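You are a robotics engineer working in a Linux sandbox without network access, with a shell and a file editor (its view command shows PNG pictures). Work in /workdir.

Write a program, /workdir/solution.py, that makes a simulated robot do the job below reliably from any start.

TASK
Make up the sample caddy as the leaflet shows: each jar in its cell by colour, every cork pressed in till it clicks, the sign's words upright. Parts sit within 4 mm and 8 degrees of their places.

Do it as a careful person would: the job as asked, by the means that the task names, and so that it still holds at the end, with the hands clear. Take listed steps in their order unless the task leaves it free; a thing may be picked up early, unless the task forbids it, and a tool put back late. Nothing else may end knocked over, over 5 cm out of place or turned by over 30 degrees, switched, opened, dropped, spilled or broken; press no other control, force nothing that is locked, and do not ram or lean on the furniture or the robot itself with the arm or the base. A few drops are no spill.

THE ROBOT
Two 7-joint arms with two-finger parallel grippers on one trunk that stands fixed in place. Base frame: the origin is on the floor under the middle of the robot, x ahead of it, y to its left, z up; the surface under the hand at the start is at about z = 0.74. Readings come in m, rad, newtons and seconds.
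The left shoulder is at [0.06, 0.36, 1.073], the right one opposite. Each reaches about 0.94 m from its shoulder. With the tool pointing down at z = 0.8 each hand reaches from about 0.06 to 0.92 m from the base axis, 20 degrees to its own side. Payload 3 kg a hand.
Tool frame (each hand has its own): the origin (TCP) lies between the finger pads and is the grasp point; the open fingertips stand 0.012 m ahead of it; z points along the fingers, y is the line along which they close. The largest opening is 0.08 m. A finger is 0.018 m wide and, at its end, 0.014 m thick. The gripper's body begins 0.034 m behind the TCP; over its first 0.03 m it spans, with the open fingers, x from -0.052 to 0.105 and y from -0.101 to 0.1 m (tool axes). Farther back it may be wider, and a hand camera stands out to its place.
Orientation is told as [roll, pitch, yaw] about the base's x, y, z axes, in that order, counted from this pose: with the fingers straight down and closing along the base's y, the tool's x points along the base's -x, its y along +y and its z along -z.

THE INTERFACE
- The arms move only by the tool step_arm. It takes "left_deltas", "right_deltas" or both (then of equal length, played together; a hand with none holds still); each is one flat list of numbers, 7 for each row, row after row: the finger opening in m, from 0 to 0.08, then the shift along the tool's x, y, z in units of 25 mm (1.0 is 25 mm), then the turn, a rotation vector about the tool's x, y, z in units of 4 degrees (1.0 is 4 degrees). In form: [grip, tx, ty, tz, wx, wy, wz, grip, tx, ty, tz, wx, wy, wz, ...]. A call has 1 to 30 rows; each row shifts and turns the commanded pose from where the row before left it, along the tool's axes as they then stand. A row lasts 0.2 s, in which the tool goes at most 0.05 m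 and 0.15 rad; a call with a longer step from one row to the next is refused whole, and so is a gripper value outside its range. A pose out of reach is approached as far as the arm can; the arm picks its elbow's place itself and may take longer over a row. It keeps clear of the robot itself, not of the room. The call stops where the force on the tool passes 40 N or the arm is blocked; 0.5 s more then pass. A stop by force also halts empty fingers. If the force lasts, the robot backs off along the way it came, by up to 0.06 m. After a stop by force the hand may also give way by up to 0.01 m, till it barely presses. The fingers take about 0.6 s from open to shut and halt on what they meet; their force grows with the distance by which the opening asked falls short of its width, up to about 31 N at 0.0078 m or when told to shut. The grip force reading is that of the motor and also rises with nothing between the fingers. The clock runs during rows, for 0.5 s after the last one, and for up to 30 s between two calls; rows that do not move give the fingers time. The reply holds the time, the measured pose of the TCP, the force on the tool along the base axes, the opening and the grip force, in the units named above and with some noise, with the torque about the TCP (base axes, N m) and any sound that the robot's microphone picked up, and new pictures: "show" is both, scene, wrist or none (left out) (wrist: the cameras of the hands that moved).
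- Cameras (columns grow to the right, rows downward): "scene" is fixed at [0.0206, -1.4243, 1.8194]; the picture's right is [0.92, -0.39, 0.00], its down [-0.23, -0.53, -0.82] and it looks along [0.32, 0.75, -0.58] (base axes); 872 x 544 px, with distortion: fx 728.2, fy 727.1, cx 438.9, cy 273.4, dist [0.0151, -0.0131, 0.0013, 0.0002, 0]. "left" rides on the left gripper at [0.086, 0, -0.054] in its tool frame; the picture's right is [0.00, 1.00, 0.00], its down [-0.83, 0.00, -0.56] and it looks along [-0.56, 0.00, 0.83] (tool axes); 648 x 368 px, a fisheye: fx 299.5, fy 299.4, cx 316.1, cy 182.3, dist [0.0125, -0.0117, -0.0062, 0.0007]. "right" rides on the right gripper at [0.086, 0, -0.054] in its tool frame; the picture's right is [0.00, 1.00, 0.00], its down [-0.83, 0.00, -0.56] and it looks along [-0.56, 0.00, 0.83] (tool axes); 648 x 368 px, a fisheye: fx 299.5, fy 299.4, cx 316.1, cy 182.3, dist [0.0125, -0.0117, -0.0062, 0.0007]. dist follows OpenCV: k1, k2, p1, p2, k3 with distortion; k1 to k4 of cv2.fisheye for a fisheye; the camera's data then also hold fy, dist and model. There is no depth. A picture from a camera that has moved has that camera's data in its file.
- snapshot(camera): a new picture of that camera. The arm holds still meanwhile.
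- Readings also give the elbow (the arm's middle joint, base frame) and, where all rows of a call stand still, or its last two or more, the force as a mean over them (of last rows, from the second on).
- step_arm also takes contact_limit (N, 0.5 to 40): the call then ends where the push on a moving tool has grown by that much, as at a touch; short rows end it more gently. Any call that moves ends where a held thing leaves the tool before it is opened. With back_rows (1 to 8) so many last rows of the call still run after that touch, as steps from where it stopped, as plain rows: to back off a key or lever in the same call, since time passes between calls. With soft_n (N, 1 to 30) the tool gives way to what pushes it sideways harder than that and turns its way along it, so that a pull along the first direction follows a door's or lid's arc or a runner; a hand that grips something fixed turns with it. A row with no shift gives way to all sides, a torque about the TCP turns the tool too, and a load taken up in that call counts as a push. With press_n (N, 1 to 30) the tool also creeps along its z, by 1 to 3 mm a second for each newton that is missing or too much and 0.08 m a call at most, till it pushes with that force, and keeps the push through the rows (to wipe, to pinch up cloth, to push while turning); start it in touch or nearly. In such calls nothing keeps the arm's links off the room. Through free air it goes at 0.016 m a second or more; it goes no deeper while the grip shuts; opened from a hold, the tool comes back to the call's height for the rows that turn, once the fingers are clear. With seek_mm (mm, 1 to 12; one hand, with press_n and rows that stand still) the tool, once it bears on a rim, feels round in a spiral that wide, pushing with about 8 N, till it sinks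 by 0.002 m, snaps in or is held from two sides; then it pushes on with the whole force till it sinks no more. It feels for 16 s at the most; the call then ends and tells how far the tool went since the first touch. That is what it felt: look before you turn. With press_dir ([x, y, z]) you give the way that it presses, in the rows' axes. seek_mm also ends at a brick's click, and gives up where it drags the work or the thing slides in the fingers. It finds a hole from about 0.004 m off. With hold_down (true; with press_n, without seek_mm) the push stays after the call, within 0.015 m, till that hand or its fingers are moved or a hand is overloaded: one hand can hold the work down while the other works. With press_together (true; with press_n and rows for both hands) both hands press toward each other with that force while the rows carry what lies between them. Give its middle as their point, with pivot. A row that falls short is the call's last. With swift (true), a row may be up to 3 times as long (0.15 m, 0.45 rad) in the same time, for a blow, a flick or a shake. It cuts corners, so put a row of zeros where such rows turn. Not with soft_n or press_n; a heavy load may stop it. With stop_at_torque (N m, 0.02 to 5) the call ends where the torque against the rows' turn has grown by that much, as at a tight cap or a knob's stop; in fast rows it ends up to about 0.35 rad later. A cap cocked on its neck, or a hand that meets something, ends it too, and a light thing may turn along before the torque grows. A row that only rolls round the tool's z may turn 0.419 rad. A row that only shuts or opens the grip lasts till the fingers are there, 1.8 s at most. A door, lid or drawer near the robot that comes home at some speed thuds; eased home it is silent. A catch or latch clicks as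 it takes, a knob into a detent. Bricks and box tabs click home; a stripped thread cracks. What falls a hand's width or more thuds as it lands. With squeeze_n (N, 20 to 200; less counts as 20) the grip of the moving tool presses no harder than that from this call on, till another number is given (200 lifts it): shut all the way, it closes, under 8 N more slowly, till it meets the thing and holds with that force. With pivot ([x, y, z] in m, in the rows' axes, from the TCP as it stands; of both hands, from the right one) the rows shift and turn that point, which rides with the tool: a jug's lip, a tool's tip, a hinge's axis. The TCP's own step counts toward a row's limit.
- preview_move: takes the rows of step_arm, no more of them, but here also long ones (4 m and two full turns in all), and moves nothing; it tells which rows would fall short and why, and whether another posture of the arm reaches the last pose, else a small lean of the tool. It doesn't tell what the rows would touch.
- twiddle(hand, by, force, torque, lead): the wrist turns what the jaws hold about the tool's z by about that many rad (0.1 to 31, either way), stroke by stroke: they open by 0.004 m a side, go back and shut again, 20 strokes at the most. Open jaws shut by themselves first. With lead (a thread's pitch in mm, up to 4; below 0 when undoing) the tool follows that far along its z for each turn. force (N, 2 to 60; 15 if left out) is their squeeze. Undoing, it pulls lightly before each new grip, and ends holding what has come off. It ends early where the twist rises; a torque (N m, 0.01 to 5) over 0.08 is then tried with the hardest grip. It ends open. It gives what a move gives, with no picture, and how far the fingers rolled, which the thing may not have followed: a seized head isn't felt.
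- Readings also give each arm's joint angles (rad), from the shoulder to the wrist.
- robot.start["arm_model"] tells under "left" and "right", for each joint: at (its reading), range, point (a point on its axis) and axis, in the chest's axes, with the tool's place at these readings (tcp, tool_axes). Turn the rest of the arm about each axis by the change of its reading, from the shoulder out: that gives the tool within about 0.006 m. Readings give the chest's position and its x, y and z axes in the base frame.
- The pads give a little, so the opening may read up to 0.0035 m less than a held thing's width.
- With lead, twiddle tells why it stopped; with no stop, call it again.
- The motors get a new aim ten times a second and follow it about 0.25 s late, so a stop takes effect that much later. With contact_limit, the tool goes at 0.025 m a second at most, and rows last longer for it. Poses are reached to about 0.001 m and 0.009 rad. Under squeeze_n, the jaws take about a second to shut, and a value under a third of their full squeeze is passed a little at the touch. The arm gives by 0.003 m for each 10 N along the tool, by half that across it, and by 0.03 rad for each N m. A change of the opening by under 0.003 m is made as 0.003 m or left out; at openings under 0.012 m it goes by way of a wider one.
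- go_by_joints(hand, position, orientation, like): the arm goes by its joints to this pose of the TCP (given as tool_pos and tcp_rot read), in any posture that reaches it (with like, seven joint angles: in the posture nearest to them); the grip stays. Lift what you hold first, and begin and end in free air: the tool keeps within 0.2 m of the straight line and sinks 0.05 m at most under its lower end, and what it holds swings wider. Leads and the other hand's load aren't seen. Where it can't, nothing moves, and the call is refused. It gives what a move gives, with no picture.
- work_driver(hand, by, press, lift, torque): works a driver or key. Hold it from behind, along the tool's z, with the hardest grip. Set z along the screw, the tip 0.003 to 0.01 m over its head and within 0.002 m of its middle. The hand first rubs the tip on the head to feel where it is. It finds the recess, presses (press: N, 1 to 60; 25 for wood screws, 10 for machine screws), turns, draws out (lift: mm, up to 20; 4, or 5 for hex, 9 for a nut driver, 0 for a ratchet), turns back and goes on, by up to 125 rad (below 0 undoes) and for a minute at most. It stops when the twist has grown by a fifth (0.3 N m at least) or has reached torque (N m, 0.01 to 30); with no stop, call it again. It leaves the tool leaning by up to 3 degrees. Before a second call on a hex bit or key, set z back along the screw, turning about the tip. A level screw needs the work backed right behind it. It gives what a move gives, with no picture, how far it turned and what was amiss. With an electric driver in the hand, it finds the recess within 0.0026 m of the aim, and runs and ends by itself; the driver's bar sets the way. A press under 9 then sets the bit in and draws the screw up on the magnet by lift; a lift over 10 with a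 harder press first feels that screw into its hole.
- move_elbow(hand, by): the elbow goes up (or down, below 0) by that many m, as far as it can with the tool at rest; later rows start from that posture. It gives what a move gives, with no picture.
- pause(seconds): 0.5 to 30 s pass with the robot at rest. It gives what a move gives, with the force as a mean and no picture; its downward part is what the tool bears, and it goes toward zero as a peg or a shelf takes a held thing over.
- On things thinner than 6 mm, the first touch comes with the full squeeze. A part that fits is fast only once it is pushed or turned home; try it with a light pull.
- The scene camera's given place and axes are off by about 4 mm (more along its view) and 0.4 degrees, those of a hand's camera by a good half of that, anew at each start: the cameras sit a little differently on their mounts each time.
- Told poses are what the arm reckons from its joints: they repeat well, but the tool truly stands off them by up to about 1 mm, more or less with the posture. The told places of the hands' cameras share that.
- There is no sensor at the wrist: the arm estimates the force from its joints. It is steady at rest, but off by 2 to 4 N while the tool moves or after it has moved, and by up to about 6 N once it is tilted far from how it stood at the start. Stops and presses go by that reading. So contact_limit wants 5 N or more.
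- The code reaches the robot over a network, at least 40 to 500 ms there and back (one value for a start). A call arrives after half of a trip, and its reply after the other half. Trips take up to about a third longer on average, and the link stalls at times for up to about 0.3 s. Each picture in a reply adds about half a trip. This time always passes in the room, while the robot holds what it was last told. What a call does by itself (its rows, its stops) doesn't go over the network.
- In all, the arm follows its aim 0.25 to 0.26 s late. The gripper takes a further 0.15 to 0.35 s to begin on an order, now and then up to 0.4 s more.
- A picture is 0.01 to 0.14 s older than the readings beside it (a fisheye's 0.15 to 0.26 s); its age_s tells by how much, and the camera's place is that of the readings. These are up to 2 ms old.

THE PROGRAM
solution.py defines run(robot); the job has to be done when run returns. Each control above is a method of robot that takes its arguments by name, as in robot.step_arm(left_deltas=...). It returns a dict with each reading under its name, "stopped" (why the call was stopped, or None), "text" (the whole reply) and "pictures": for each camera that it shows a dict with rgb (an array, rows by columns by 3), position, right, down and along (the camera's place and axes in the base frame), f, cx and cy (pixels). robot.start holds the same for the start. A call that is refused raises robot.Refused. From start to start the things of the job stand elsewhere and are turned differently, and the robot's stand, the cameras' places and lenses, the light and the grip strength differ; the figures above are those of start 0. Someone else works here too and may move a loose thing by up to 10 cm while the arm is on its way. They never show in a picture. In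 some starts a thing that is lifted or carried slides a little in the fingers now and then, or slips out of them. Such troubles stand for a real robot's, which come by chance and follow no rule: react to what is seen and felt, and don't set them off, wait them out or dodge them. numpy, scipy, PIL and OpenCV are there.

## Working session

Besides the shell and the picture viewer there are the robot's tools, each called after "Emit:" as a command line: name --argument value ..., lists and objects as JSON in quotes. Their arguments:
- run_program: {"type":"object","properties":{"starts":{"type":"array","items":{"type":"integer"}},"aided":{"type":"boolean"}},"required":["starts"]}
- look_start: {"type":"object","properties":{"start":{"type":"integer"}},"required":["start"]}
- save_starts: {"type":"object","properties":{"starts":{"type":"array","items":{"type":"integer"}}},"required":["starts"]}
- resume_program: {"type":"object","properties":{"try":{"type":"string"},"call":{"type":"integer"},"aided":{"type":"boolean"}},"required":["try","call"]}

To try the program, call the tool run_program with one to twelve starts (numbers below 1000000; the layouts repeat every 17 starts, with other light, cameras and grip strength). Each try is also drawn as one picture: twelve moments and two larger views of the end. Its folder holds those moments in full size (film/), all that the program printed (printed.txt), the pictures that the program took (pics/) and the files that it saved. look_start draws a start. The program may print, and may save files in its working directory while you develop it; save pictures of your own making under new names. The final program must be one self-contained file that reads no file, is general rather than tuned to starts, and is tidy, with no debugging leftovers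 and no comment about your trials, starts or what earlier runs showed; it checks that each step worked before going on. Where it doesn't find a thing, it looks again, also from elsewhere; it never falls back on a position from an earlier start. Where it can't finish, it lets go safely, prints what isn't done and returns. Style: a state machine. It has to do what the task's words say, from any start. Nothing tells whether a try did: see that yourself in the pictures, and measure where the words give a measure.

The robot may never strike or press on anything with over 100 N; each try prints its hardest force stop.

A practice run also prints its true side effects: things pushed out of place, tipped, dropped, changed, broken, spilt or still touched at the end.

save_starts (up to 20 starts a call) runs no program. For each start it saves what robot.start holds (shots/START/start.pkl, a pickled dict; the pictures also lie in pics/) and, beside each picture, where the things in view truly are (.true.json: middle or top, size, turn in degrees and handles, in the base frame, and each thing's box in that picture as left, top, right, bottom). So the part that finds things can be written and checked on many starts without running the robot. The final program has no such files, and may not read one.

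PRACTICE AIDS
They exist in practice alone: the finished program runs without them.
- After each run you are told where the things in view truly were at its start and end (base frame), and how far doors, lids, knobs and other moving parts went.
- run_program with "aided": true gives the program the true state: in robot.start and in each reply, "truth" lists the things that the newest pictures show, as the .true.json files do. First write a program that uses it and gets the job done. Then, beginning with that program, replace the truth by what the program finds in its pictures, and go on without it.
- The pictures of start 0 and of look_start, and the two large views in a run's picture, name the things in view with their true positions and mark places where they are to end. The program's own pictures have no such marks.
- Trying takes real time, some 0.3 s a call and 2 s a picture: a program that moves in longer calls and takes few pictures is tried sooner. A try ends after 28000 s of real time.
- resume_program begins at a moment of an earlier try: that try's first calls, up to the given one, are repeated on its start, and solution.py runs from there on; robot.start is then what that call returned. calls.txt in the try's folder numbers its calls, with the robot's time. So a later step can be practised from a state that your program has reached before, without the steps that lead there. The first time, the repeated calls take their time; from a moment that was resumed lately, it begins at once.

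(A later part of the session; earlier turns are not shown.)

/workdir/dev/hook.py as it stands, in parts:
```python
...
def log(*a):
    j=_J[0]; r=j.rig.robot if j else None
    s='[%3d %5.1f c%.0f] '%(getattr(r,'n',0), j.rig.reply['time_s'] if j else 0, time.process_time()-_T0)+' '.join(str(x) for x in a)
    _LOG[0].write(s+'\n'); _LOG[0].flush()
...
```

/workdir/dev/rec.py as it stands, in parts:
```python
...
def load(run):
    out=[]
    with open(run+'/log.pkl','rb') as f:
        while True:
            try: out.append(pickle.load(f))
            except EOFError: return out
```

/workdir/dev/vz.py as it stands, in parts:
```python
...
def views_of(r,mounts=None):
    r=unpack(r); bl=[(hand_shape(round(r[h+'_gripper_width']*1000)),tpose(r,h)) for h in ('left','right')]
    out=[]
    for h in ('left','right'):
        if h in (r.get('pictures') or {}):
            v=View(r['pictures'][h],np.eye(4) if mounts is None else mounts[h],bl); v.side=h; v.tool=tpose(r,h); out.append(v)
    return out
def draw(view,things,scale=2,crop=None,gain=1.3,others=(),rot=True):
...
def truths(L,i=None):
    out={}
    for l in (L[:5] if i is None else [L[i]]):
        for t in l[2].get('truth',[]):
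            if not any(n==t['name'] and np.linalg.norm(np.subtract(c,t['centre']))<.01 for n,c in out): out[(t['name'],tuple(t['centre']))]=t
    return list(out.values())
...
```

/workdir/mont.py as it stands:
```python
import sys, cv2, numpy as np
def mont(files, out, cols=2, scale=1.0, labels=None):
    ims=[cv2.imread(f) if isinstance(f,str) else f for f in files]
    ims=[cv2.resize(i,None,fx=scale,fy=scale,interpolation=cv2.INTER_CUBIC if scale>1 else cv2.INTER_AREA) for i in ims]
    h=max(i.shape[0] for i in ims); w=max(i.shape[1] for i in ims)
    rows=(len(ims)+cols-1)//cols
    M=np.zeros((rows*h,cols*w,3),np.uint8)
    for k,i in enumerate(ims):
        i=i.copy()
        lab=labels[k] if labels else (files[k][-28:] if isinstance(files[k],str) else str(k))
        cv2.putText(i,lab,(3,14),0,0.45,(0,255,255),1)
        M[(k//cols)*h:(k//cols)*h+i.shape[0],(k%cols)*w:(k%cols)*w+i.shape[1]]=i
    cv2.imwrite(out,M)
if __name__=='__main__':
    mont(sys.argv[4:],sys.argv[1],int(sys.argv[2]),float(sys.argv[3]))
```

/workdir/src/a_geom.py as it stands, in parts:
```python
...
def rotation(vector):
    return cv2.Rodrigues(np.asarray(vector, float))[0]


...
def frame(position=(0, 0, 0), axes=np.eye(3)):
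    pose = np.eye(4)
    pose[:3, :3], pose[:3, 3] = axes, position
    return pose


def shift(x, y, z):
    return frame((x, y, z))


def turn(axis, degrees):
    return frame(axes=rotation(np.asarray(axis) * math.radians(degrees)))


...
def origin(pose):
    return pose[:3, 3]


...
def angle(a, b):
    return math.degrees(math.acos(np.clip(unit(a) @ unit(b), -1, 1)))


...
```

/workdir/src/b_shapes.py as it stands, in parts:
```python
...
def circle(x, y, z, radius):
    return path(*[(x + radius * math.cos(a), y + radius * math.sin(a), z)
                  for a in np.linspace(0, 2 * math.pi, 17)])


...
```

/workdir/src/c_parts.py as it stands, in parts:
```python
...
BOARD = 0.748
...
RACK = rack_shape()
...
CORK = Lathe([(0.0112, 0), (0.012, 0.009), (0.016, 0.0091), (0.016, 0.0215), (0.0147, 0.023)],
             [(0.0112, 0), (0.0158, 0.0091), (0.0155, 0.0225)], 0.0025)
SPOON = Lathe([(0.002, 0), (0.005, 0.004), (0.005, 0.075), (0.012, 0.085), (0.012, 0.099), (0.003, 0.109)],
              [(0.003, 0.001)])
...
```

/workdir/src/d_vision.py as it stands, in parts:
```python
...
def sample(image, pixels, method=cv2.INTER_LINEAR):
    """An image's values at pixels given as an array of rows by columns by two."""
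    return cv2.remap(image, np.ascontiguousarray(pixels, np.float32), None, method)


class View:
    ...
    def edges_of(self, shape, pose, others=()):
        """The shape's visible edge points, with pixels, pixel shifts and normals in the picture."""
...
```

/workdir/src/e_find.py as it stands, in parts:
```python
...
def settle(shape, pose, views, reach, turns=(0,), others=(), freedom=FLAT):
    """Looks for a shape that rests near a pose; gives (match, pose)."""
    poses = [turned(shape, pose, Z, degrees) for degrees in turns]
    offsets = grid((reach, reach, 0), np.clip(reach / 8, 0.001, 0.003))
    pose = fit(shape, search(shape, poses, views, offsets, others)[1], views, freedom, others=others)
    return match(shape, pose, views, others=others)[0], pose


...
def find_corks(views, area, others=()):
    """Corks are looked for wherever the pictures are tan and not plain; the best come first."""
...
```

```bash
cd /workdir && for s in 5 13 16; do echo "--- $s"; grep -E '^\S+.*(== (take|find|stand_up) cork|TROUBLE.*cork|    cork |see_round cork|tamp 0|tamp -)' runs/011_start$s/log.txt | sed -n '/find cork/,$p' | cut -c1-150 | awk '/    cork /{n++; if(n>9) next} !/    cork /{n=0} {print}' | head -64; done
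```

```text
--- 5
[210 461.4 c32] == find cork of the red jar
[224 491.5 c42]     cork 0.78 [512.6 -177.5 740.6] tilt 2.5 yaw -0.0
[224 491.5 c42]     cork 0.70 [688.3 -413.0 747.4] tilt 3.3 yaw 0.0
[224 491.5 c42]     cork 0.53 [892.2 -383.0 743.8] tilt 21.4 yaw -180.0
[224 491.5 c42]     cork 0.51 [590.5 -189.2 748.1] tilt 2.1 yaw -0.0
[224 491.5 c42]     cork 0.49 [628.2 -139.1 748.3] tilt 1.8 yaw 0.0
[224 491.5 c42]     cork 0.46 [611.0 -295.2 749.2] tilt 3.9 yaw 0.0
[224 491.5 c42]     cork 0.45 [715.6 -188.6 757.0] tilt 94.9 yaw 0.3
[224 491.5 c42]     cork 0.39 [836.9 -393.3 760.8] tilt 89.3 yaw 99.7
[224 491.5 c42] == find cork of the red jar
[224 491.5 c42] == take cork of the red jar
[225 504.1 c43]   see_round cork of the red jar True [512.1 -177.7 740.0] tilt 0.0 yaw 0.0  | vs truth [0.1 -1.7 0.5] tilt 0 yaw 86.0
[240 525.9 c43]   < tamp -0.0009000000000000119
[241 527.1 c43] == find cork of the yellow jar
[241 527.1 c43] == take cork of the yellow jar
[242 531.0 c44] TROUBLE the cork of the yellow jar is not where it was
[243 533.8 c44] == find cork of the yellow jar
[243 533.8 c44] == take cork of the yellow jar
[244 539.8 c45]   see_round cork of the yellow jar False [874.5 -382.3 759.4] tilt 94.8 yaw -178.8  | vs truth [2.0 -1.1 2.4] tilt 94 yaw -93.0
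[245 542.1 c45]   see_round cork of the yellow jar False [874.0 -382.4 757.6] tilt 94.4 yaw -179.7  | vs truth [1.4 -1.2 0.7] tilt 94 yaw -93.0
[245 542.1 c45] TROUBLE the cork of the yellow jar offers no grip
[246 545.1 c45] == find cork of the yellow jar
[246 545.1 c45] == take cork of the yellow jar
[247 548.7 c45] TROUBLE the cork of the yellow jar is not where it was
[248 551.5 c45] == find cork of the yellow jar
[248 551.5 c46] == take cork of the yellow jar
[249 553.0 c46]   see_round cork of the yellow jar True [628.9 -139.4 748.0] tilt 0.0 yaw 0.0  | vs truth [0.9 -1.4 0.5] tilt 0 yaw -7.0
[264 574.5 c46]   < tamp -0.0010999999999999899
[265 575.7 c46] == find cork of the green jar
[269 586.0 c56]     cork 0.71 [689.2 -412.9 747.6] tilt 4.7 yaw 0.1
[269 586.0 c56]     cork 0.55 [893.4 -393.8 751.1] tilt 59.9 yaw 120.4
[269 586.0 c56]     cork 0.47 [590.2 -188.5 748.0] tilt 4.0 yaw 0.0
[269 586.0 c56]     cork 0.45 [610.9 -295.2 749.0] tilt 3.9 yaw 0.0
[269 586.0 c56]     cork 0.43 [715.8 -187.6 756.7] tilt 94.7 yaw 0.0
[269 586.0 c56]     cork 0.43 [833.5 -388.1 756.7] tilt 60.5 yaw 100.0
[269 586.0 c56] == find cork of the green jar
[269 586.0 c57] == take cork of the green jar
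[270 599.3 c57]   see_round cork of the green jar True [688.0 -411.1 748.0] tilt 0.0 yaw -0.0 
[285 623.0 c57]   < tamp -0.0010000000000000009
[286 624.2 c58] == find cork of the blue jar
[286 624.2 c58] == take cork of the blue jar
[286 624.2 c58] TROUBLE the cork of the blue jar is out of reach
[287 627.2 c58] == find cork of the blue jar
[291 637.3 c67]     cork 0.54 [891.6 -382.4 743.7] tilt 21.3 yaw 180.0
[291 637.3 c67]     cork 0.48 [590.7 -189.4 747.7] tilt 2.4 yaw -0.0
[291 637.3 c67]     cork 0.46 [611.1 -295.2 749.1] tilt 3.8 yaw 0.0
[291 637.3 c67]     cork 0.43 [833.8 -387.9 756.9] tilt 60.6 yaw 100.0
[291 637.3 c67]     cork 0.42 [716.1 -188.6 756.3] tilt 94.4 yaw 0.4
[291 637.3 c67]     cork 0.36 [714.2 -232.9 755.9] tilt 93.3 yaw -0.5
[291 637.3 c67] == find cork of the blue jar
[291 637.3 c68] == take cork of the blue jar
[292 653.8 c69]   see_round cork of the blue jar False [874.1 -382.6 756.9] tilt 94.3 yaw -179.7  | vs truth [1.6 -1.3 0.1] tilt 94 yaw -93.0
[293 655.8 c69]   see_round cork of the blue jar False [874.3 -382.7 757.5] tilt 94.5 yaw -179.6  | vs truth [1.8 -1.5 0.6] tilt 94 yaw -93.0
[293 655.8 c69] TROUBLE the cork of the blue jar offers no grip
[294 658.7 c69] == find cork of the blue jar
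[294 658.7 c69] == take cork of the blue jar
[295 662.4 c70] TROUBLE the cork of the blue jar is not where it was
[296 665.1 c70] == find cork of the blue jar
[300 676.4 c84]     cork 0.60 [898.5 -387.0 751.5] tilt 59.1 yaw 160.1
[300 676.4 c84]     cork 0.53 [610.9 -294.7 748.1] tilt 2.2 yaw 0.0
[300 676.4 c84]     cork 0.51 [590.3 -190.5 747.3] tilt 1.6 yaw -0.0
[300 676.4 c84]     cork 0.26 [798.3 -244.6 753.4] tilt 61.2 yaw -0.0
[300 676.4 c84]     cork 0.20 [759.9 -222.3 749.2] tilt 62.9 yaw -0.1
[300 676.4 c84] == find cork of the blue jar
--- 13
[201 434.8 c20] == find cork of the red jar
[215 466.8 c30]     cork 0.82 [491.6 -27.3 739.6] tilt 3.8 yaw -0.0
[215 466.8 c30]     cork 0.81 [490.4 187.0 739.7] tilt 2.6 yaw -0.0
[215 466.8 c30]     cork 0.76 [870.5 -371.3 742.6] tilt 6.8 yaw 90.3
[215 466.8 c30]     cork 0.63 [622.2 -320.9 750.3] tilt 8.9 yaw 89.9
[215 466.8 c30]     cork 0.51 [830.2 -286.2 748.6] tilt 0.6 yaw -0.0
[215 466.8 c30]     cork 0.50 [623.2 -245.5 748.1] tilt 9.8 yaw -135.1
[215 466.8 c30] == find cork of the red jar
[215 466.8 c31] == take cork of the red jar
[217 485.3 c32]   see_round cork of the red jar True [488.7 -26.2 740.0] tilt 0.0 yaw -0.0  | vs truth [-0.3 -0.2 0.5] tilt 0 yaw 119.0
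[232 508.7 c32]   < tamp -0.0010999999999999899
[233 510.0 c32] == find cork of the yellow jar
[233 510.0 c33] == take cork of the yellow jar
[234 514.8 c33]   see_round cork of the yellow jar True [488.7 186.5 740.0] tilt 0.0 yaw 0.0  | vs truth [0.7 -1.5 0.5] tilt 0 yaw -175.0
[250 541.1 c34]   < tamp -0.0013999999999999568
[251 542.4 c34] == find cork of the green jar
[251 542.4 c35] == take cork of the green jar
[252 546.9 c35]   see_round cork of the green jar True [872.1 -366.6 740.0] tilt 0.0 yaw -0.0 
[253 549.4 c35]   see_round cork of the green jar True [871.3 -367.2 740.0] tilt 0.0 yaw -0.0 
[268 573.9 c36]   < tamp -0.0012999999999999678
[269 575.1 c36] == find cork of the blue jar
[269 575.1 c37] == take cork of the blue jar
[270 578.6 c37]   see_round cork of the blue jar True [624.5 -316.4 748.0] tilt 0.0 yaw 0.0  | vs truth [0.5 -0.4 0.5] tilt 0 yaw -49.0
[286 619.3 c37]   < tamp -0.0011999999999999789
[287 620.6 c38] == find cork of the orange jar
[287 620.6 c38] == take cork of the orange jar
[288 623.7 c38]   see_round cork of the orange jar True [622.7 -245.8 748.0] tilt 0.0 yaw 0.0  | vs truth [0.7 -0.8 0.5] tilt 0 yaw -17.0
[303 647.4 c39]   < tamp -0.0011999999999999789
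[304 648.7 c39] == find cork of the purple jar
[304 648.7 c40] == take cork of the purple jar
[304 648.7 c40] TROUBLE the cork of the purple jar is out of reach
[305 652.7 c40] == find cork of the purple jar
[309 663.1 c50]     cork 0.48 [830.2 -285.9 748.8] tilt 0.4 yaw -0.0
[309 663.1 c50]     cork 0.34 [798.9 -136.0 748.1] tilt 61.9 yaw -0.1
[309 663.1 c50]     cork 0.32 [798.4 -67.9 749.4] tilt 60.6 yaw 0.0
[309 663.1 c50] == find cork of the purple jar
[309 663.1 c51] == take cork of the purple jar
[309 663.1 c52] TROUBLE the cork of the purple jar is out of reach
[309 663.1 c52] == find cork of the purple jar
[313 685.7 c66]     cork 0.50 [1004.3 307.6 762.3] tilt 94.0 yaw -96.9
[313 685.7 c66]     cork 0.39 [830.6 -288.7 748.1] tilt 4.0 yaw -0.1
[313 685.7 c66]     cork 0.28 [797.8 -172.0 748.6] tilt 62.3 yaw 0.1
[313 685.7 c66] == find cork of the purple jar
[313 685.7 c66] == take cork of the purple jar
[313 685.7 c66] TROUBLE the cork of the purple jar is out of reach
[313 685.7 c66] == find cork of the purple jar
[317 710.5 c80]     cork 0.42 [837.6 -295.7 753.0] tilt 25.3 yaw 135.0
[317 710.5 c80]     cork 0.34 [798.0 -111.1 750.1] tilt 63.2 yaw -0.0
[317 710.5 c80]     cork 0.30 [798.5 -74.2 749.8] tilt 62.9 yaw 0.0
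[317 710.5 c80] TROUBLE the cork of the purple jar is not found
[317 710.5 c80] == find cork of the purple jar
[321 735.3 c95]     cork 0.49 [831.4 -286.3 748.1] tilt 2.4 yaw -0.0
[321 735.3 c95]     cork 0.46 [714.4 -157.3 756.3] tilt 95.4 yaw 0.4
[321 735.3 c95]     cork 0.36 [752.1 -160.7 758.8] tilt 63.3 yaw -0.1
[321 735.3 c95] == find cork of the purple jar
[321 735.3 c96] == take cork of the purple jar
[321 735.3 c96] TROUBLE the cork of the purple jar is out of reach
[321 735.3 c96] == find cork of the purple jar
[325 761.6 c109]     cork 0.46 [736.6 -153.8 757.2] tilt 66.7 yaw -0.1
[325 761.6 c109]     cork 0.45 [833.9 -282.6 751.0] tilt 14.2 yaw -134.9
[325 761.6 c109] TROUBLE the cork of the purple jar is not found
[325 761.6 c109] == find cork of the purple jar
[328 781.4 c110] == find cork of the purple jar
[332 792.2 c123]     cork 0.41 [832.5 -282.8 750.8] tilt 14.0 yaw -134.9
--- 16
[184 358.7 c16] == find cork of the red jar
[198 388.0 c26]     cork 0.72 [545.6 -58.4 741.2] tilt 8.8 yaw -134.9
[198 388.0 c26]     cork 0.65 [586.9 -370.8 747.1] tilt 9.2 yaw 135.1
[198 388.0 c26]     cork 0.60 [665.7 -54.9 757.7] tilt 95.5 yaw -98.3
[198 388.0 c26]     cork 0.59 [552.0 -131.1 748.2] tilt 1.6 yaw -0.0
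[198 388.0 c26]     cork 0.57 [1044.3 8.1 757.4] tilt 92.8 yaw 179.8
[198 388.0 c26]     cork 0.55 [604.2 -139.4 748.2] tilt 1.3 yaw 0.0
[198 388.0 c26]     cork 0.52 [1041.0 -26.2 757.3] tilt 94.7 yaw -178.8
[198 388.0 c26]     cork 0.36 [799.3 -120.7 749.1] tilt 60.0 yaw 0.0
[198 388.0 c26] == find cork of the red jar
[198 388.0 c27] == take cork of the red jar
[199 403.3 c29]   see_round cork of the red jar True [544.2 -61.7 740.0] tilt 0.0 yaw -0.0  | vs truth [1.2 0.3 0.5] tilt 0 yaw 101.0
[214 423.1 c29]   < tamp -0.0004999999999999449
[215 424.3 c29] == find cork of the yellow jar
[215 424.3 c29] == take cork of the yellow jar
[216 428.1 c30]   see_round cork of the yellow jar True [583.7 -367.4 748.0] tilt 0.0 yaw -0.0 
[231 450.7 c30]   < tamp -0.0005999999999999339
[232 451.8 c30] == find cork of the green jar
[232 451.8 c31] == take cork of the green jar
[233 457.5 c31]   see_round cork of the green jar False [665.1 -54.7 756.8] tilt 92.9 yaw -99.1  | vs truth [1.0 1.7 0.3] tilt 94 yaw 179.0
[234 460.8 c32]   see_round cork of the green jar False [665.2 -54.8 756.2] tilt 93.0 yaw -99.2  | vs truth [1.1 1.7 -0.4] tilt 94 yaw 179.0
[235 464.3 c32]   see_round cork of the green jar False [665.4 -55.1 756.9] tilt 93.2 yaw -99.2  | vs truth [1.4 1.3 0.3] tilt 94 yaw 179.0
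[238 469.4 c32] == stand_up cork of the green jar
[242 479.6 c33] == take cork of the green jar
[243 483.8 c33]   see_round cork of the green jar False [444.5 -267.6 749.2] tilt 61.9 yaw -60.1  | vs truth [0.9 0.3 -0.4] tilt 64 yaw 19.0
[244 486.8 c34]   see_round cork of the green jar False [444.7 -267.3 749.3] tilt 62.1 yaw -60.0  | vs truth [0.9 0.4 -0.3] tilt 64 yaw 19.0
[245 488.5 c34]   see_round cork of the green jar False [444.8 -267.3 749.1] tilt 61.6 yaw -60.1  | vs truth [0.9 0.5 -0.5] tilt 64 yaw 19.0
[248 493.6 c34] == stand_up cork of the green jar
[252 500.7 c34] == take cork of the green jar
[253 504.8 c35]   see_round cork of the green jar True [449.8 -266.4 740.0] tilt 0.0 yaw 0.0  | vs truth [0.8 0.6 0.5] tilt 0 yaw 27.0
[268 527.0 c35]   < tamp -0.0004999999999999449
[269 528.1 c35] == find cork of the blue jar
[269 528.1 c35] == take cork of the blue jar
[270 531.0 c36]   see_round cork of the blue jar True [551.2 -132.2 748.0] tilt 0.0 yaw 0.0  | vs truth [0.2 -0.2 0.5] tilt 0 yaw 127.0
[285 552.1 c36]   < tamp -0.0005999999999999339
[286 553.3 c36] == find cork of the orange jar
[286 553.3 c36] == take cork of the orange jar
[287 556.0 c37]   see_round cork of the orange jar True [605.0 -139.6 748.0] tilt 0.0 yaw -0.0 
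[302 577.7 c37]   < tamp -0.0005999999999999339
[303 578.9 c37] == find cork of the purple jar
[303 578.9 c37] == take cork of the purple jar
[303 578.9 c37] TROUBLE the cork of the purple jar is out of reach
[304 581.6 c37] == find cork of the purple jar
[304 581.6 c37] == take cork of the purple jar
[304 581.6 c37] TROUBLE the cork of the purple jar is out of reach
[304 581.6 c37] == find cork of the purple jar
[308 591.5 c49]     cork 0.58 [1043.6 8.2 756.6] tilt 91.0 yaw 179.6
[308 591.5 c49]     cork 0.54 [1044.1 -55.7 757.2] tilt 91.9 yaw -179.4
[308 591.5 c49]     cork 0.51 [997.3 -49.7 743.4] tilt 16.3 yaw -180.0
[308 591.5 c49]     cork 0.49 [1033.8 -23.2 760.1] tilt 92.0 yaw 180.0
[308 591.5 c49]     cork 0.47 [688.4 -301.8 747.1] tilt 3.1 yaw 0.0
[308 591.5 c49]     cork 0.39 [489.2 199.7 760.7] tilt 91.8 yaw -80.0
[308 591.5 c49]     cork 0.34 [799.4 -144.1 749.2] tilt 60.8 yaw 0.0
[308 591.5 c49] == find cork of the purple jar
[308 591.5 c49] == take cork of the purple jar
[308 591.5 c49] TROUBLE the cork of the purple jar is out of reach
[308 591.5 c49] == find cork of the purple jar
[308 591.5 c49] == take cork of the purple jar
[308 591.5 c49] TROUBLE the cork of the purple jar is out of reach
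[308 591.5 c49] == find cork of the purple jar
[308 591.5 c49] == take cork of the purple jar
[308 591.5 c49] TROUBLE the cork of the purple jar is out of reach
[308 591.5 c49] == find cork of the purple jar
[308 591.5 c49] == take cork of the purple jar
```

```bash
cd /workdir && cat > /tmp/v.py <<'E'
exec(open('/workdir/dev/vz.py').read())
ims=[]
for s,calls in ((13,(307,308)),(5,(223,244)),(16,(197,306))):
    L=load('/workdir/runs/011_start%d'%s)
    for c in calls:
        v=views_of(L[c][2])[-1]; ims.append(draw(v,[],1.5))
mont(ims,'/workdir/v/a.png',2,1,['']*6)
E
python3 /tmp/v.py
```

```text
(no output)
```

View /workdir/v/a.png

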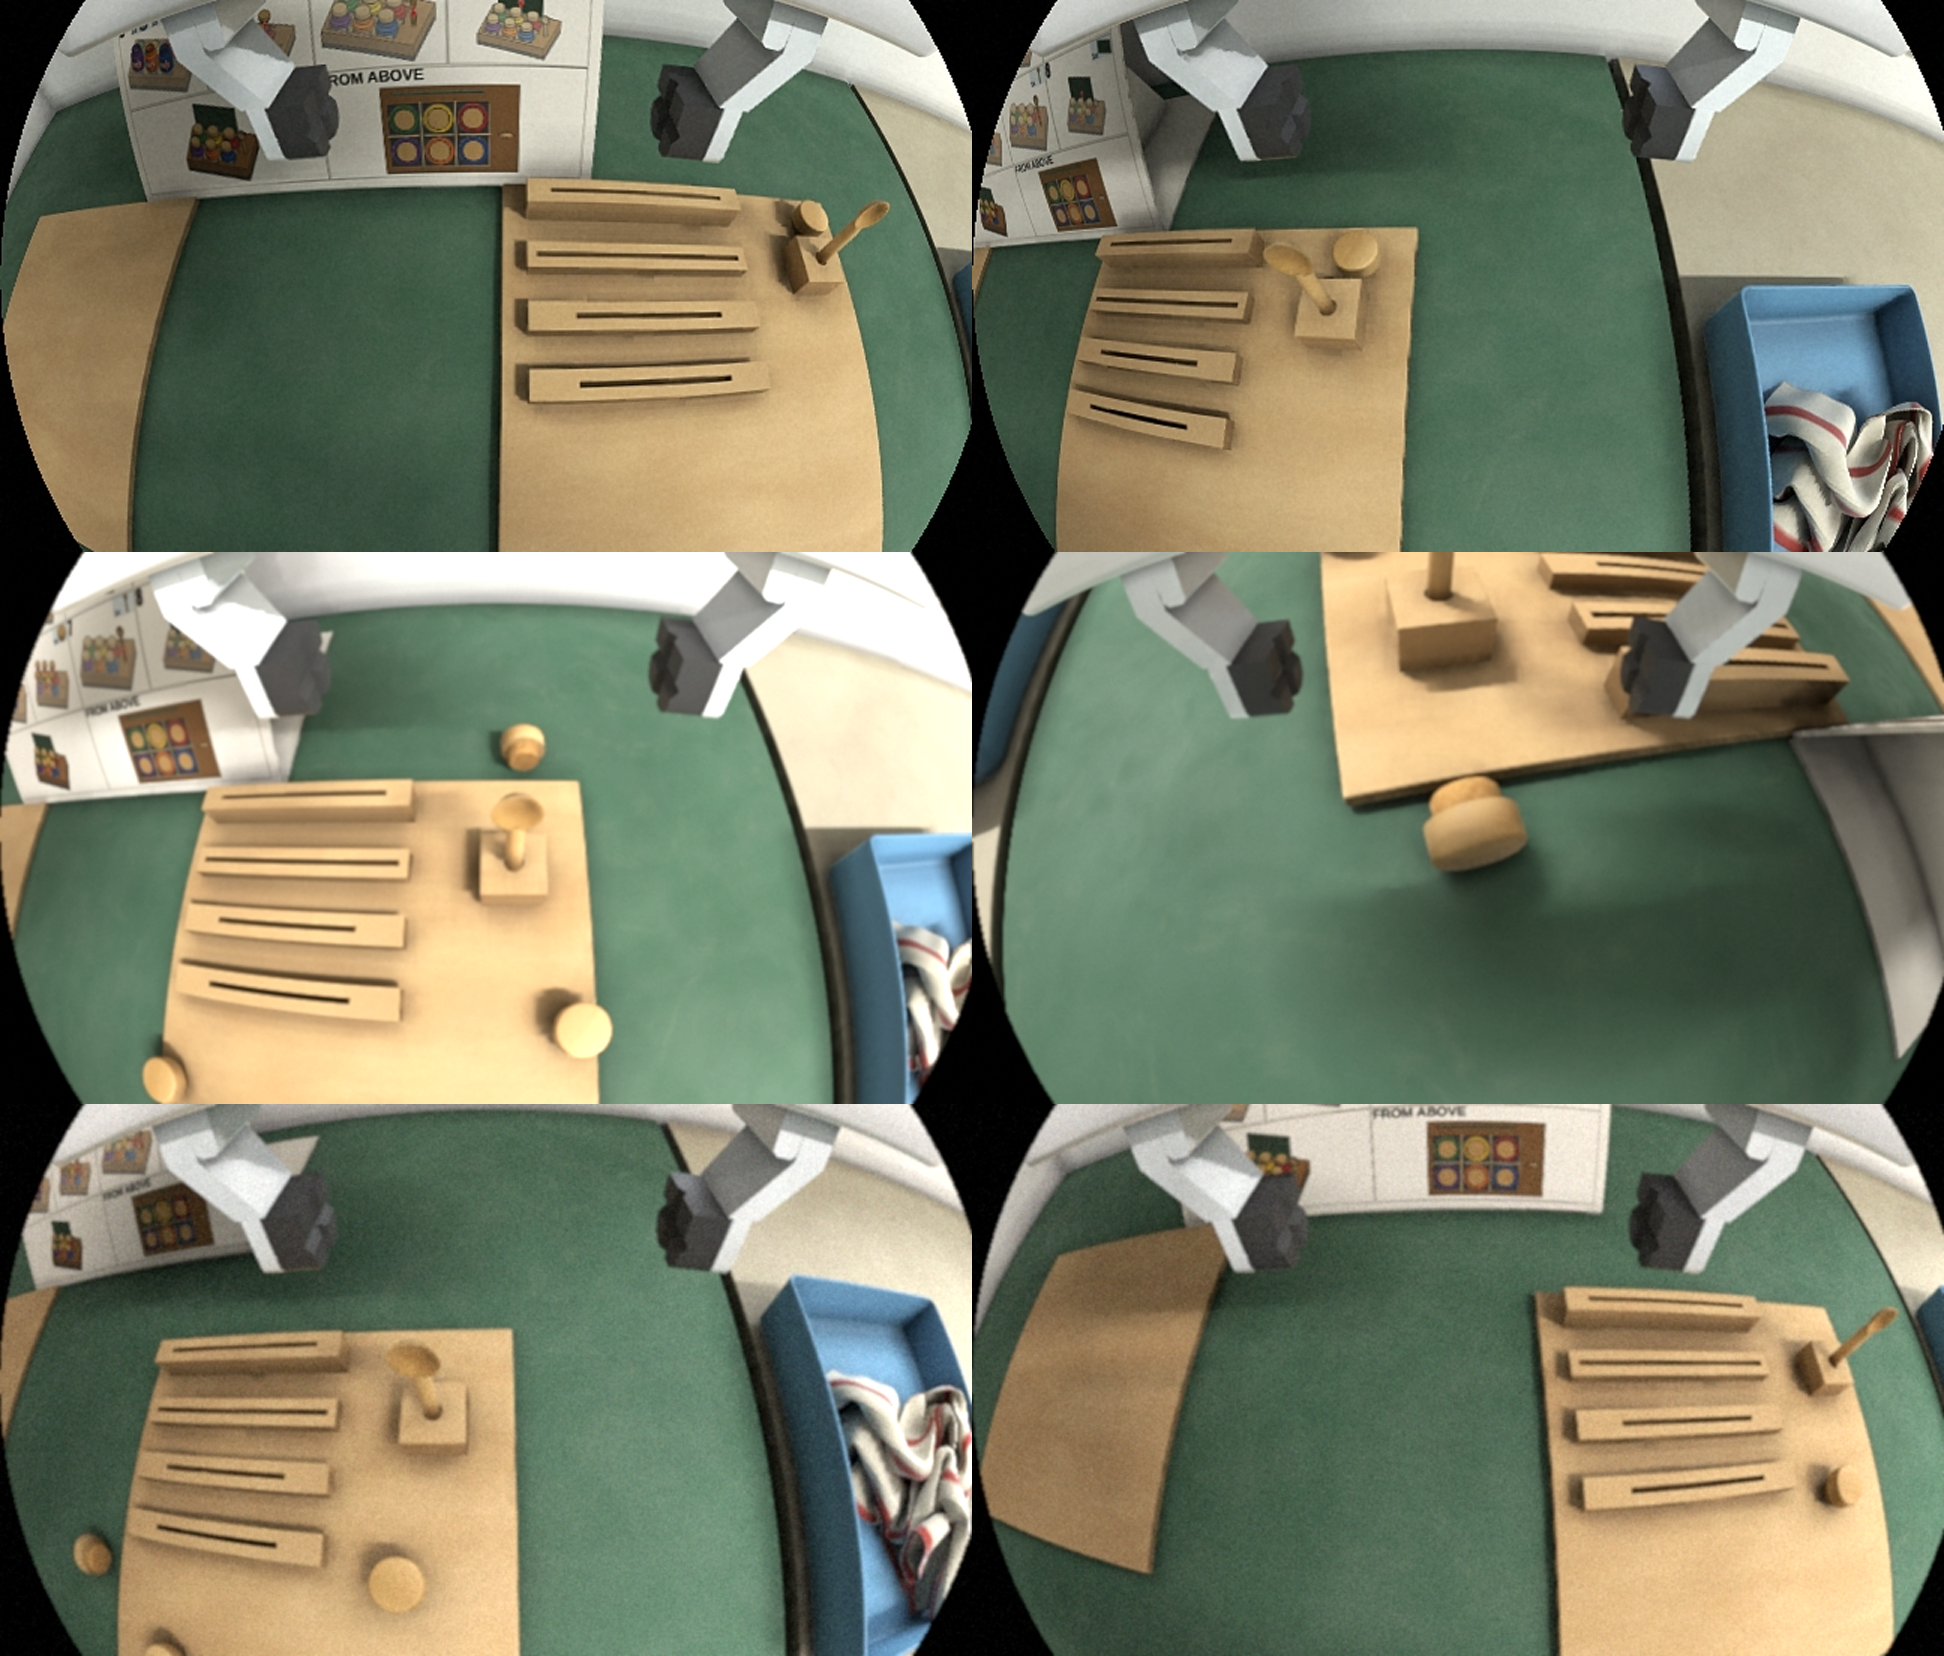

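```bash
cd /workdir && grep -B4 'not where it was' runs/011_start{5,13,16,4}/log.txt | cut -c1-190; cat > /tmp/v.py <<'E'
exec(open('/workdir/dev/vz.py').read())
ims=[]
L=load('/workdir/runs/011_start5')
for c in (242,247,295,270):
    v=views_of(L[c][2])[-1]; ims.append(draw(v,[],1.3,gain=1))
mont(ims,'/workdir/v/a.png',2,1,['']*6)
E
python3 /tmp/v.py
```

```text
runs/011_start5/log.txt-[155 359.4 c27]     settle 0.66 [446.8 19.4 754.0] tilt 0.0 yaw -89.5 moved [-0.2 1.4 0.0]
runs/011_start5/log.txt-[155 359.4 c27] == take green jar
runs/011_start5/log.txt-[156 362.2 c27]   play l 9 L  [597.5 282.5 864.3] err [0.7 0.8 0.1] [0.30 0.12 -0.09] w 80.0 F [1.1, -0.3, -0.3] 
runs/011_start5/log.txt-[156 362.2 c27]     round [0.07 0.08 0.09] [631.5 256.1 769.5] tilt 90.1 yaw -42.4
runs/011_start5/log.txt:[156 362.2 c27] TROUBLE the green jar is not where it was
--
runs/011_start5/log.txt-[241 527.1 c43] == find cork of the yellow jar
runs/011_start5/log.txt-[241 527.1 c43] == take cork of the yellow jar
runs/011_start5/log.txt-[242 531.0 c44]   play r 13 L  [685.4 -409.4 828.7] err [-1.3 -0.8 -0.0] [0.26 -0.20 -0.04] w 79.8 F [1.3, 2.4, 0.6] 
runs/011_start5/log.txt-[242 531.0 c44]     round [0.44 0.40 0.33 0.21 0.34] [688.2 -411.3 748.0] tilt 2.0 yaw 0.0
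runs/011_start5/log.txt:[242 531.0 c44] TROUBLE the cork of the yellow jar is not where it was
--
runs/011_start5/log.txt-[246 545.1 c45] == find cork of the yellow jar
runs/011_start5/log.txt-[246 545.1 c45] == take cork of the yellow jar
runs/011_start5/log.txt-[247 548.7 c45]   play r 13 L  [590.6 -190.3 828.2] err [0.0 0.0 0.0] [0.15 -0.28 -0.35] w 79.8 F [0.7, 1.5, 1.4] 
runs/011_start5/log.txt-[247 548.7 c45]     round [0.49 0.42 0.37 0.24 0.35] [591.4 -188.5 747.7] tilt 3.5 yaw -0.1
runs/011_start5/log.txt:[247 548.7 c45] TROUBLE the cork of the yellow jar is not where it was
--
runs/011_start5/log.txt-[294 658.7 c69] == find cork of the blue jar
runs/011_start5/log.txt-[294 658.7 c69] == take cork of the blue jar
runs/011_start5/log.txt-[295 662.4 c70]   play r 14 L  [590.6 -191.7 828.4] err [0.6 1.1 -0.7] [-0.05 -0.28 -0.18] w 80.0 F [1.8, 1.6, 1.6] 
runs/011_start5/log.txt-[295 662.4 c70]     round [0.50 0.34 0.37 0.24 0.36] [591.1 -188.4 747.6] tilt 3.2 yaw -0.0
runs/011_start5/log.txt:[295 662.4 c70] TROUBLE the cork of the blue jar is not where it was
--
runs/011_start5/log.txt-[322 741.3 c86] == find cork of the orange jar
runs/011_start5/log.txt-[322 741.3 c86] == take cork of the orange jar
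runs/011_start5/log.txt-[323 744.0 c86]   play r 8 L  [588.1 -191.3 828.4] err [-0.0 -0.6 -0.4] [0.10 0.33 -0.09] w 79.5 F [0.6, 1.7, 0.6] 
runs/011_start5/log.txt-[323 744.0 c86]     round [0.50 0.43 0.36 0.25 0.35] [591.0 -187.5 747.4] tilt 3.6 yaw -0.0
runs/011_start5/log.txt:[323 744.0 c86] TROUBLE the cork of the orange jar is not where it was
--
runs/011_start5/log.txt-[328 756.9 c96] == find cork of the orange jar
runs/011_start5/log.txt-[328 756.9 c97] == take cork of the orange jar
runs/011_start5/log.txt-[329 769.4 c97]   play r 8 L  [588.7 -194.4 828.1] err [-0.7 -1.0 -0.9] [-0.18 0.12 0.06] w 79.5 F [1.4, 0.3, 1.2] 
runs/011_start5/log.txt-[329 769.4 c97]     round [0.48 0.41 0.35 0.24 0.34] [591.2 -188.3 747.5] tilt 3.4 yaw -0.0
runs/011_start5/log.txt:[329 769.4 c97] TROUBLE the cork of the orange jar is not where it was
```

View /workdir/v/a.png

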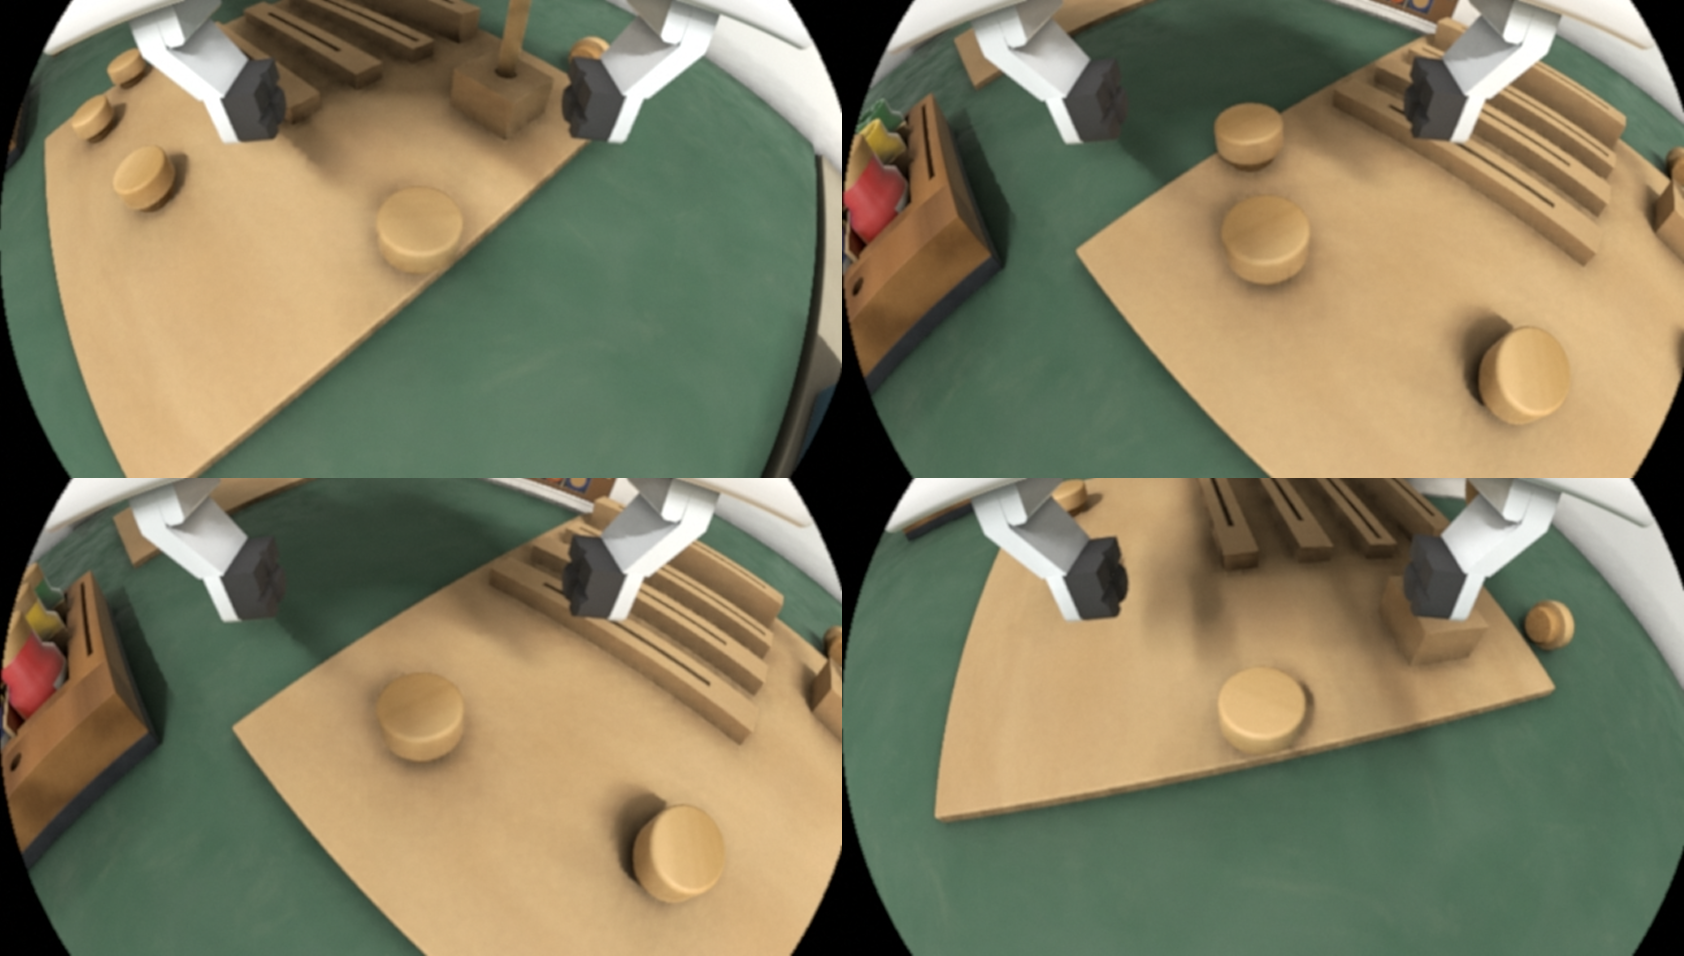

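```bash
cd /workdir && cat > /tmp/c.py <<'E'
exec(open('/workdir/dev/vz.py').read())
import re
def field(v,mode):
    light=np.log(v.smooth+25)
    dx, dy = (cv2.Sobel(light, -1, *order, scale=1 / 8) for order in ((1, 0), (0, 1)))
    tensor = np.dstack([(dx * dx).sum(2), (dy * dy).sum(2), (dx * dy).sum(2)])
    xx, yy, xy = cv2.split(cv2.GaussianBlur(tensor, (0, 0), 0.7))
    med=np.sqrt(np.median((xx+yy)[:,100:-100]))
    c=mode if mode<1 else mode*med
    v.edge_field=np.dstack([xx - yy, 2 * xy]) / (xx + yy + c ** 2)[..., None]
    return med
def mounts(s):
    ms=re.findall(r'mount \[(.*?)\] \[(.*?)\]',open('/workdir/runs/011_start%d/log.txt'%s).read())[-2:]
    return {h:frame(np.array(m[0].split(),float)/1000,rotation(np.radians(np.array(m[1].split(),float)))) for h,m in zip(('right','left'),ms)}
for s,calls,rack in ((5,range(221,225),(.836,-.272)),(13,range(212,216),(.836,-.122)),(16,range(195,199),(.835,-.15))):
    L=load('/workdir/runs/011_start%d'%s); M=mounts(s)
    V=[views_of(L[c][2],M)[-1] for c in calls]
    txt=open('/workdir/runs/011_start%d/log.txt'%s).read()
    sg=[t for t in truths(L) if 'sign' in t['name']][0]; rp=shift(min(sg['centre'][0],.836),sg['centre'][1],BOARD)@turn(Z,-90)
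    rp=settle(RACK,rp,V,.012,(-2,0,2))[1]
    others=[(RACK,rp),(SPOON,rp@shift(.15,-.05,0))]
    for mode in (.035,.02,.012,1.5,2.5):
        med=[field(v,mode) for v in V]; t=time.time()
        C=find_corks(V,(0.40,.97,-.6,.3),others)
        print(s,mode,np.round(med,4),'%.0fs'%(time.time()-t),' '.join('%.2f(%d,%d,%d)'%(sc,*origin(P)[:2]*1000,angle(P[:3,2],Z)) for sc,P in C))
E
python3 /tmp/c.py
```

```text
5 0.035 [0.0138 0.0106 0.0123 0.0092] 5s 0.79(455,30,5) 0.78(512,-177,2) 0.71(688,-413,3) 0.52(892,-382,21) 0.51(891,-47,24) 0.51(590,-189,2) 0.49(628,-139,1) 0.46(610,-295,3)
5 0.02 [0.0138 0.0106 0.0123 0.0092] 5s 0.80(455,30,5) 0.80(512,-177,2) 0.73(688,-413,3) 0.56(590,-189,2) 0.54(890,-381,20) 0.53(610,-295,3) 0.53(891,-47,24) 0.52(628,-139,1)
5 0.012 [0.0138 0.0106 0.0123 0.0092] 5s 0.80(512,-177,2) 0.75(688,-413,3) 0.58(590,-189,2) 0.57(610,-295,3) 0.55(890,-381,20) 0.55(628,-139,1)
5 1.5 [0.0138 0.0106 0.0123 0.0092] 5s 0.80(455,30,5) 0.80(512,-177,2) 0.74(688,-413,3) 0.57(590,-189,2) 0.55(610,-295,3) 0.54(890,-381,20) 0.54(628,-139,1) 0.53(891,-47,24)
5 2.5 [0.0138 0.0106 0.0123 0.0092] 5s 0.79(455,30,5) 0.79(512,-177,2) 0.72(688,-413,3) 0.53(590,-189,2) 0.53(890,-381,20) 0.52(891,-47,24) 0.50(628,-139,1) 0.50(610,-295,3)
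13 0.035 [0.0231 0.0204 0.0187 0.0191] 4s 0.81(491,185,2) 0.74(873,-368,7) 0.68(493,-25,3) 0.64(624,-318,7) 0.53(624,-243,6) 0.53(832,-284,1) 0.50(928,74,65) 0.45(928,35,21)
13 0.02 [0.0231 0.0204 0.0187 0.0191] 4s 0.82(491,185,2) 0.75(873,-368,7) 0.68(493,-25,3) 0.67(624,-318,7) 0.57(624,-243,5) 0.56(832,-284,1) 0.53(928,74,65) 0.47(928,35,20)
13 0.012 [0.0231 0.0204 0.0187 0.0191] 4s 0.82(491,185,2) 0.75(873,-368,7) 0.68(493,-25,3) 0.67(624,-318,7) 0.58(624,-243,5) 0.57(832,-284,1) 0.54(928,74,65) 0.48(928,35,20)
13 1.5 [0.0231 0.0204 0.0187 0.0191] 4s 0.81(491,185,2) 0.75(873,-368,7) 0.68(493,-25,3) 0.65(624,-318,7) 0.54(624,-243,6) 0.54(832,-284,1) 0.51(928,74,65) 0.46(928,35,21)
13 2.5 [0.0231 0.0204 0.0187 0.0191] 4s 0.78(491,185,2) 0.73(873,-368,7) 0.67(493,-25,3) 0.61(625,-316,0) 0.51(832,-284,1) 0.49(624,-243,6) 0.47(928,74,65) 0.43(928,35,21)
16 0.035 [0.0274 0.0257 0.0243 0.0205] 4s 0.71(538,-54,8) 0.65(578,-364,2) 0.61(658,-51,95) 0.59(547,-127,8) 0.49(682,-295,7)
16 0.02 [0.0274 0.0257 0.0243 0.0205] 4s 0.74(538,-54,8) 0.67(578,-364,2) 0.64(548,-127,11) 0.63(658,-51,95) 0.59(598,-134,5) 0.54(682,-295,7)
16 0.012 [0.0274 0.0257 0.0243 0.0205] 4s 0.74(538,-54,8) 0.68(578,-364,2) 0.67(548,-127,11) 0.63(658,-51,95) 0.60(598,-134,5) 0.57(682,-295,7)
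16 1.5 [0.0274 0.0257 0.0243 0.0205] 4s 0.71(538,-54,8) 0.65(578,-364,2) 0.60(658,-51,95) 0.59(547,-127,8) 0.49(682,-295,7)
16 2.5 [0.0274 0.0257 0.0243 0.0205] 4s 0.67(538,-54,8) 0.60(578,-364,2) 0.56(658,-51,95) 0.51(545,-127,1) 0.46(598,-134,5) 0.40(708,-203,93)
```

```bash
cd /workdir && cat > /tmp/v.py <<'E'
exec(open('/tmp/c.py').read().split('for s,calls')[0])
ims=[]
for s,c,sp in ((5,242,(.688,-.411)),(5,247,(.591,-.188)),(13,288,(.6227,-.2458)),(16,287,(.605,-.1396))):
    L=load('/workdir/runs/011_start%d'%s); M=mounts(s)
    v=views_of(L[c][2],M)[-1]; field(v,.015)
    sc,P=settle(CORK,shift(*sp,BOARD),[v],.004)
    pts,px,sh,n=v.edges_of(CORK,P); w=np.c_[n[:,0]**2-n[:,1]**2,2*n.prod(1)]; q=(sample(v.edge_field,px[None])[0]*w).sum(1)
    k=5; im=cv2.resize(v.rgb[:,:,::-1],None,fx=k,fy=k,interpolation=cv2.INTER_CUBIC); raw=im.copy()
    for u,g in zip(px,q): cv2.circle(im,tuple(int(x) for x in (u+.5)*k),3,(0,int(max(g,0)*255),int(255-max(g,0)*255)),-1)
    cc=tuple(float(x) for x in px.mean(0)*k); ims+= [cv2.getRectSubPix(i,(480,480),cc) for i in (raw,im)]; print(sc)
mont(ims,'/workdir/v/a.png',4,0.8,['']*8)
E
python3 /tmp/v.py
```

```text
0.6054574994564432
0.6342074603359033
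0.6079077913044655
0.7072725657947372
```

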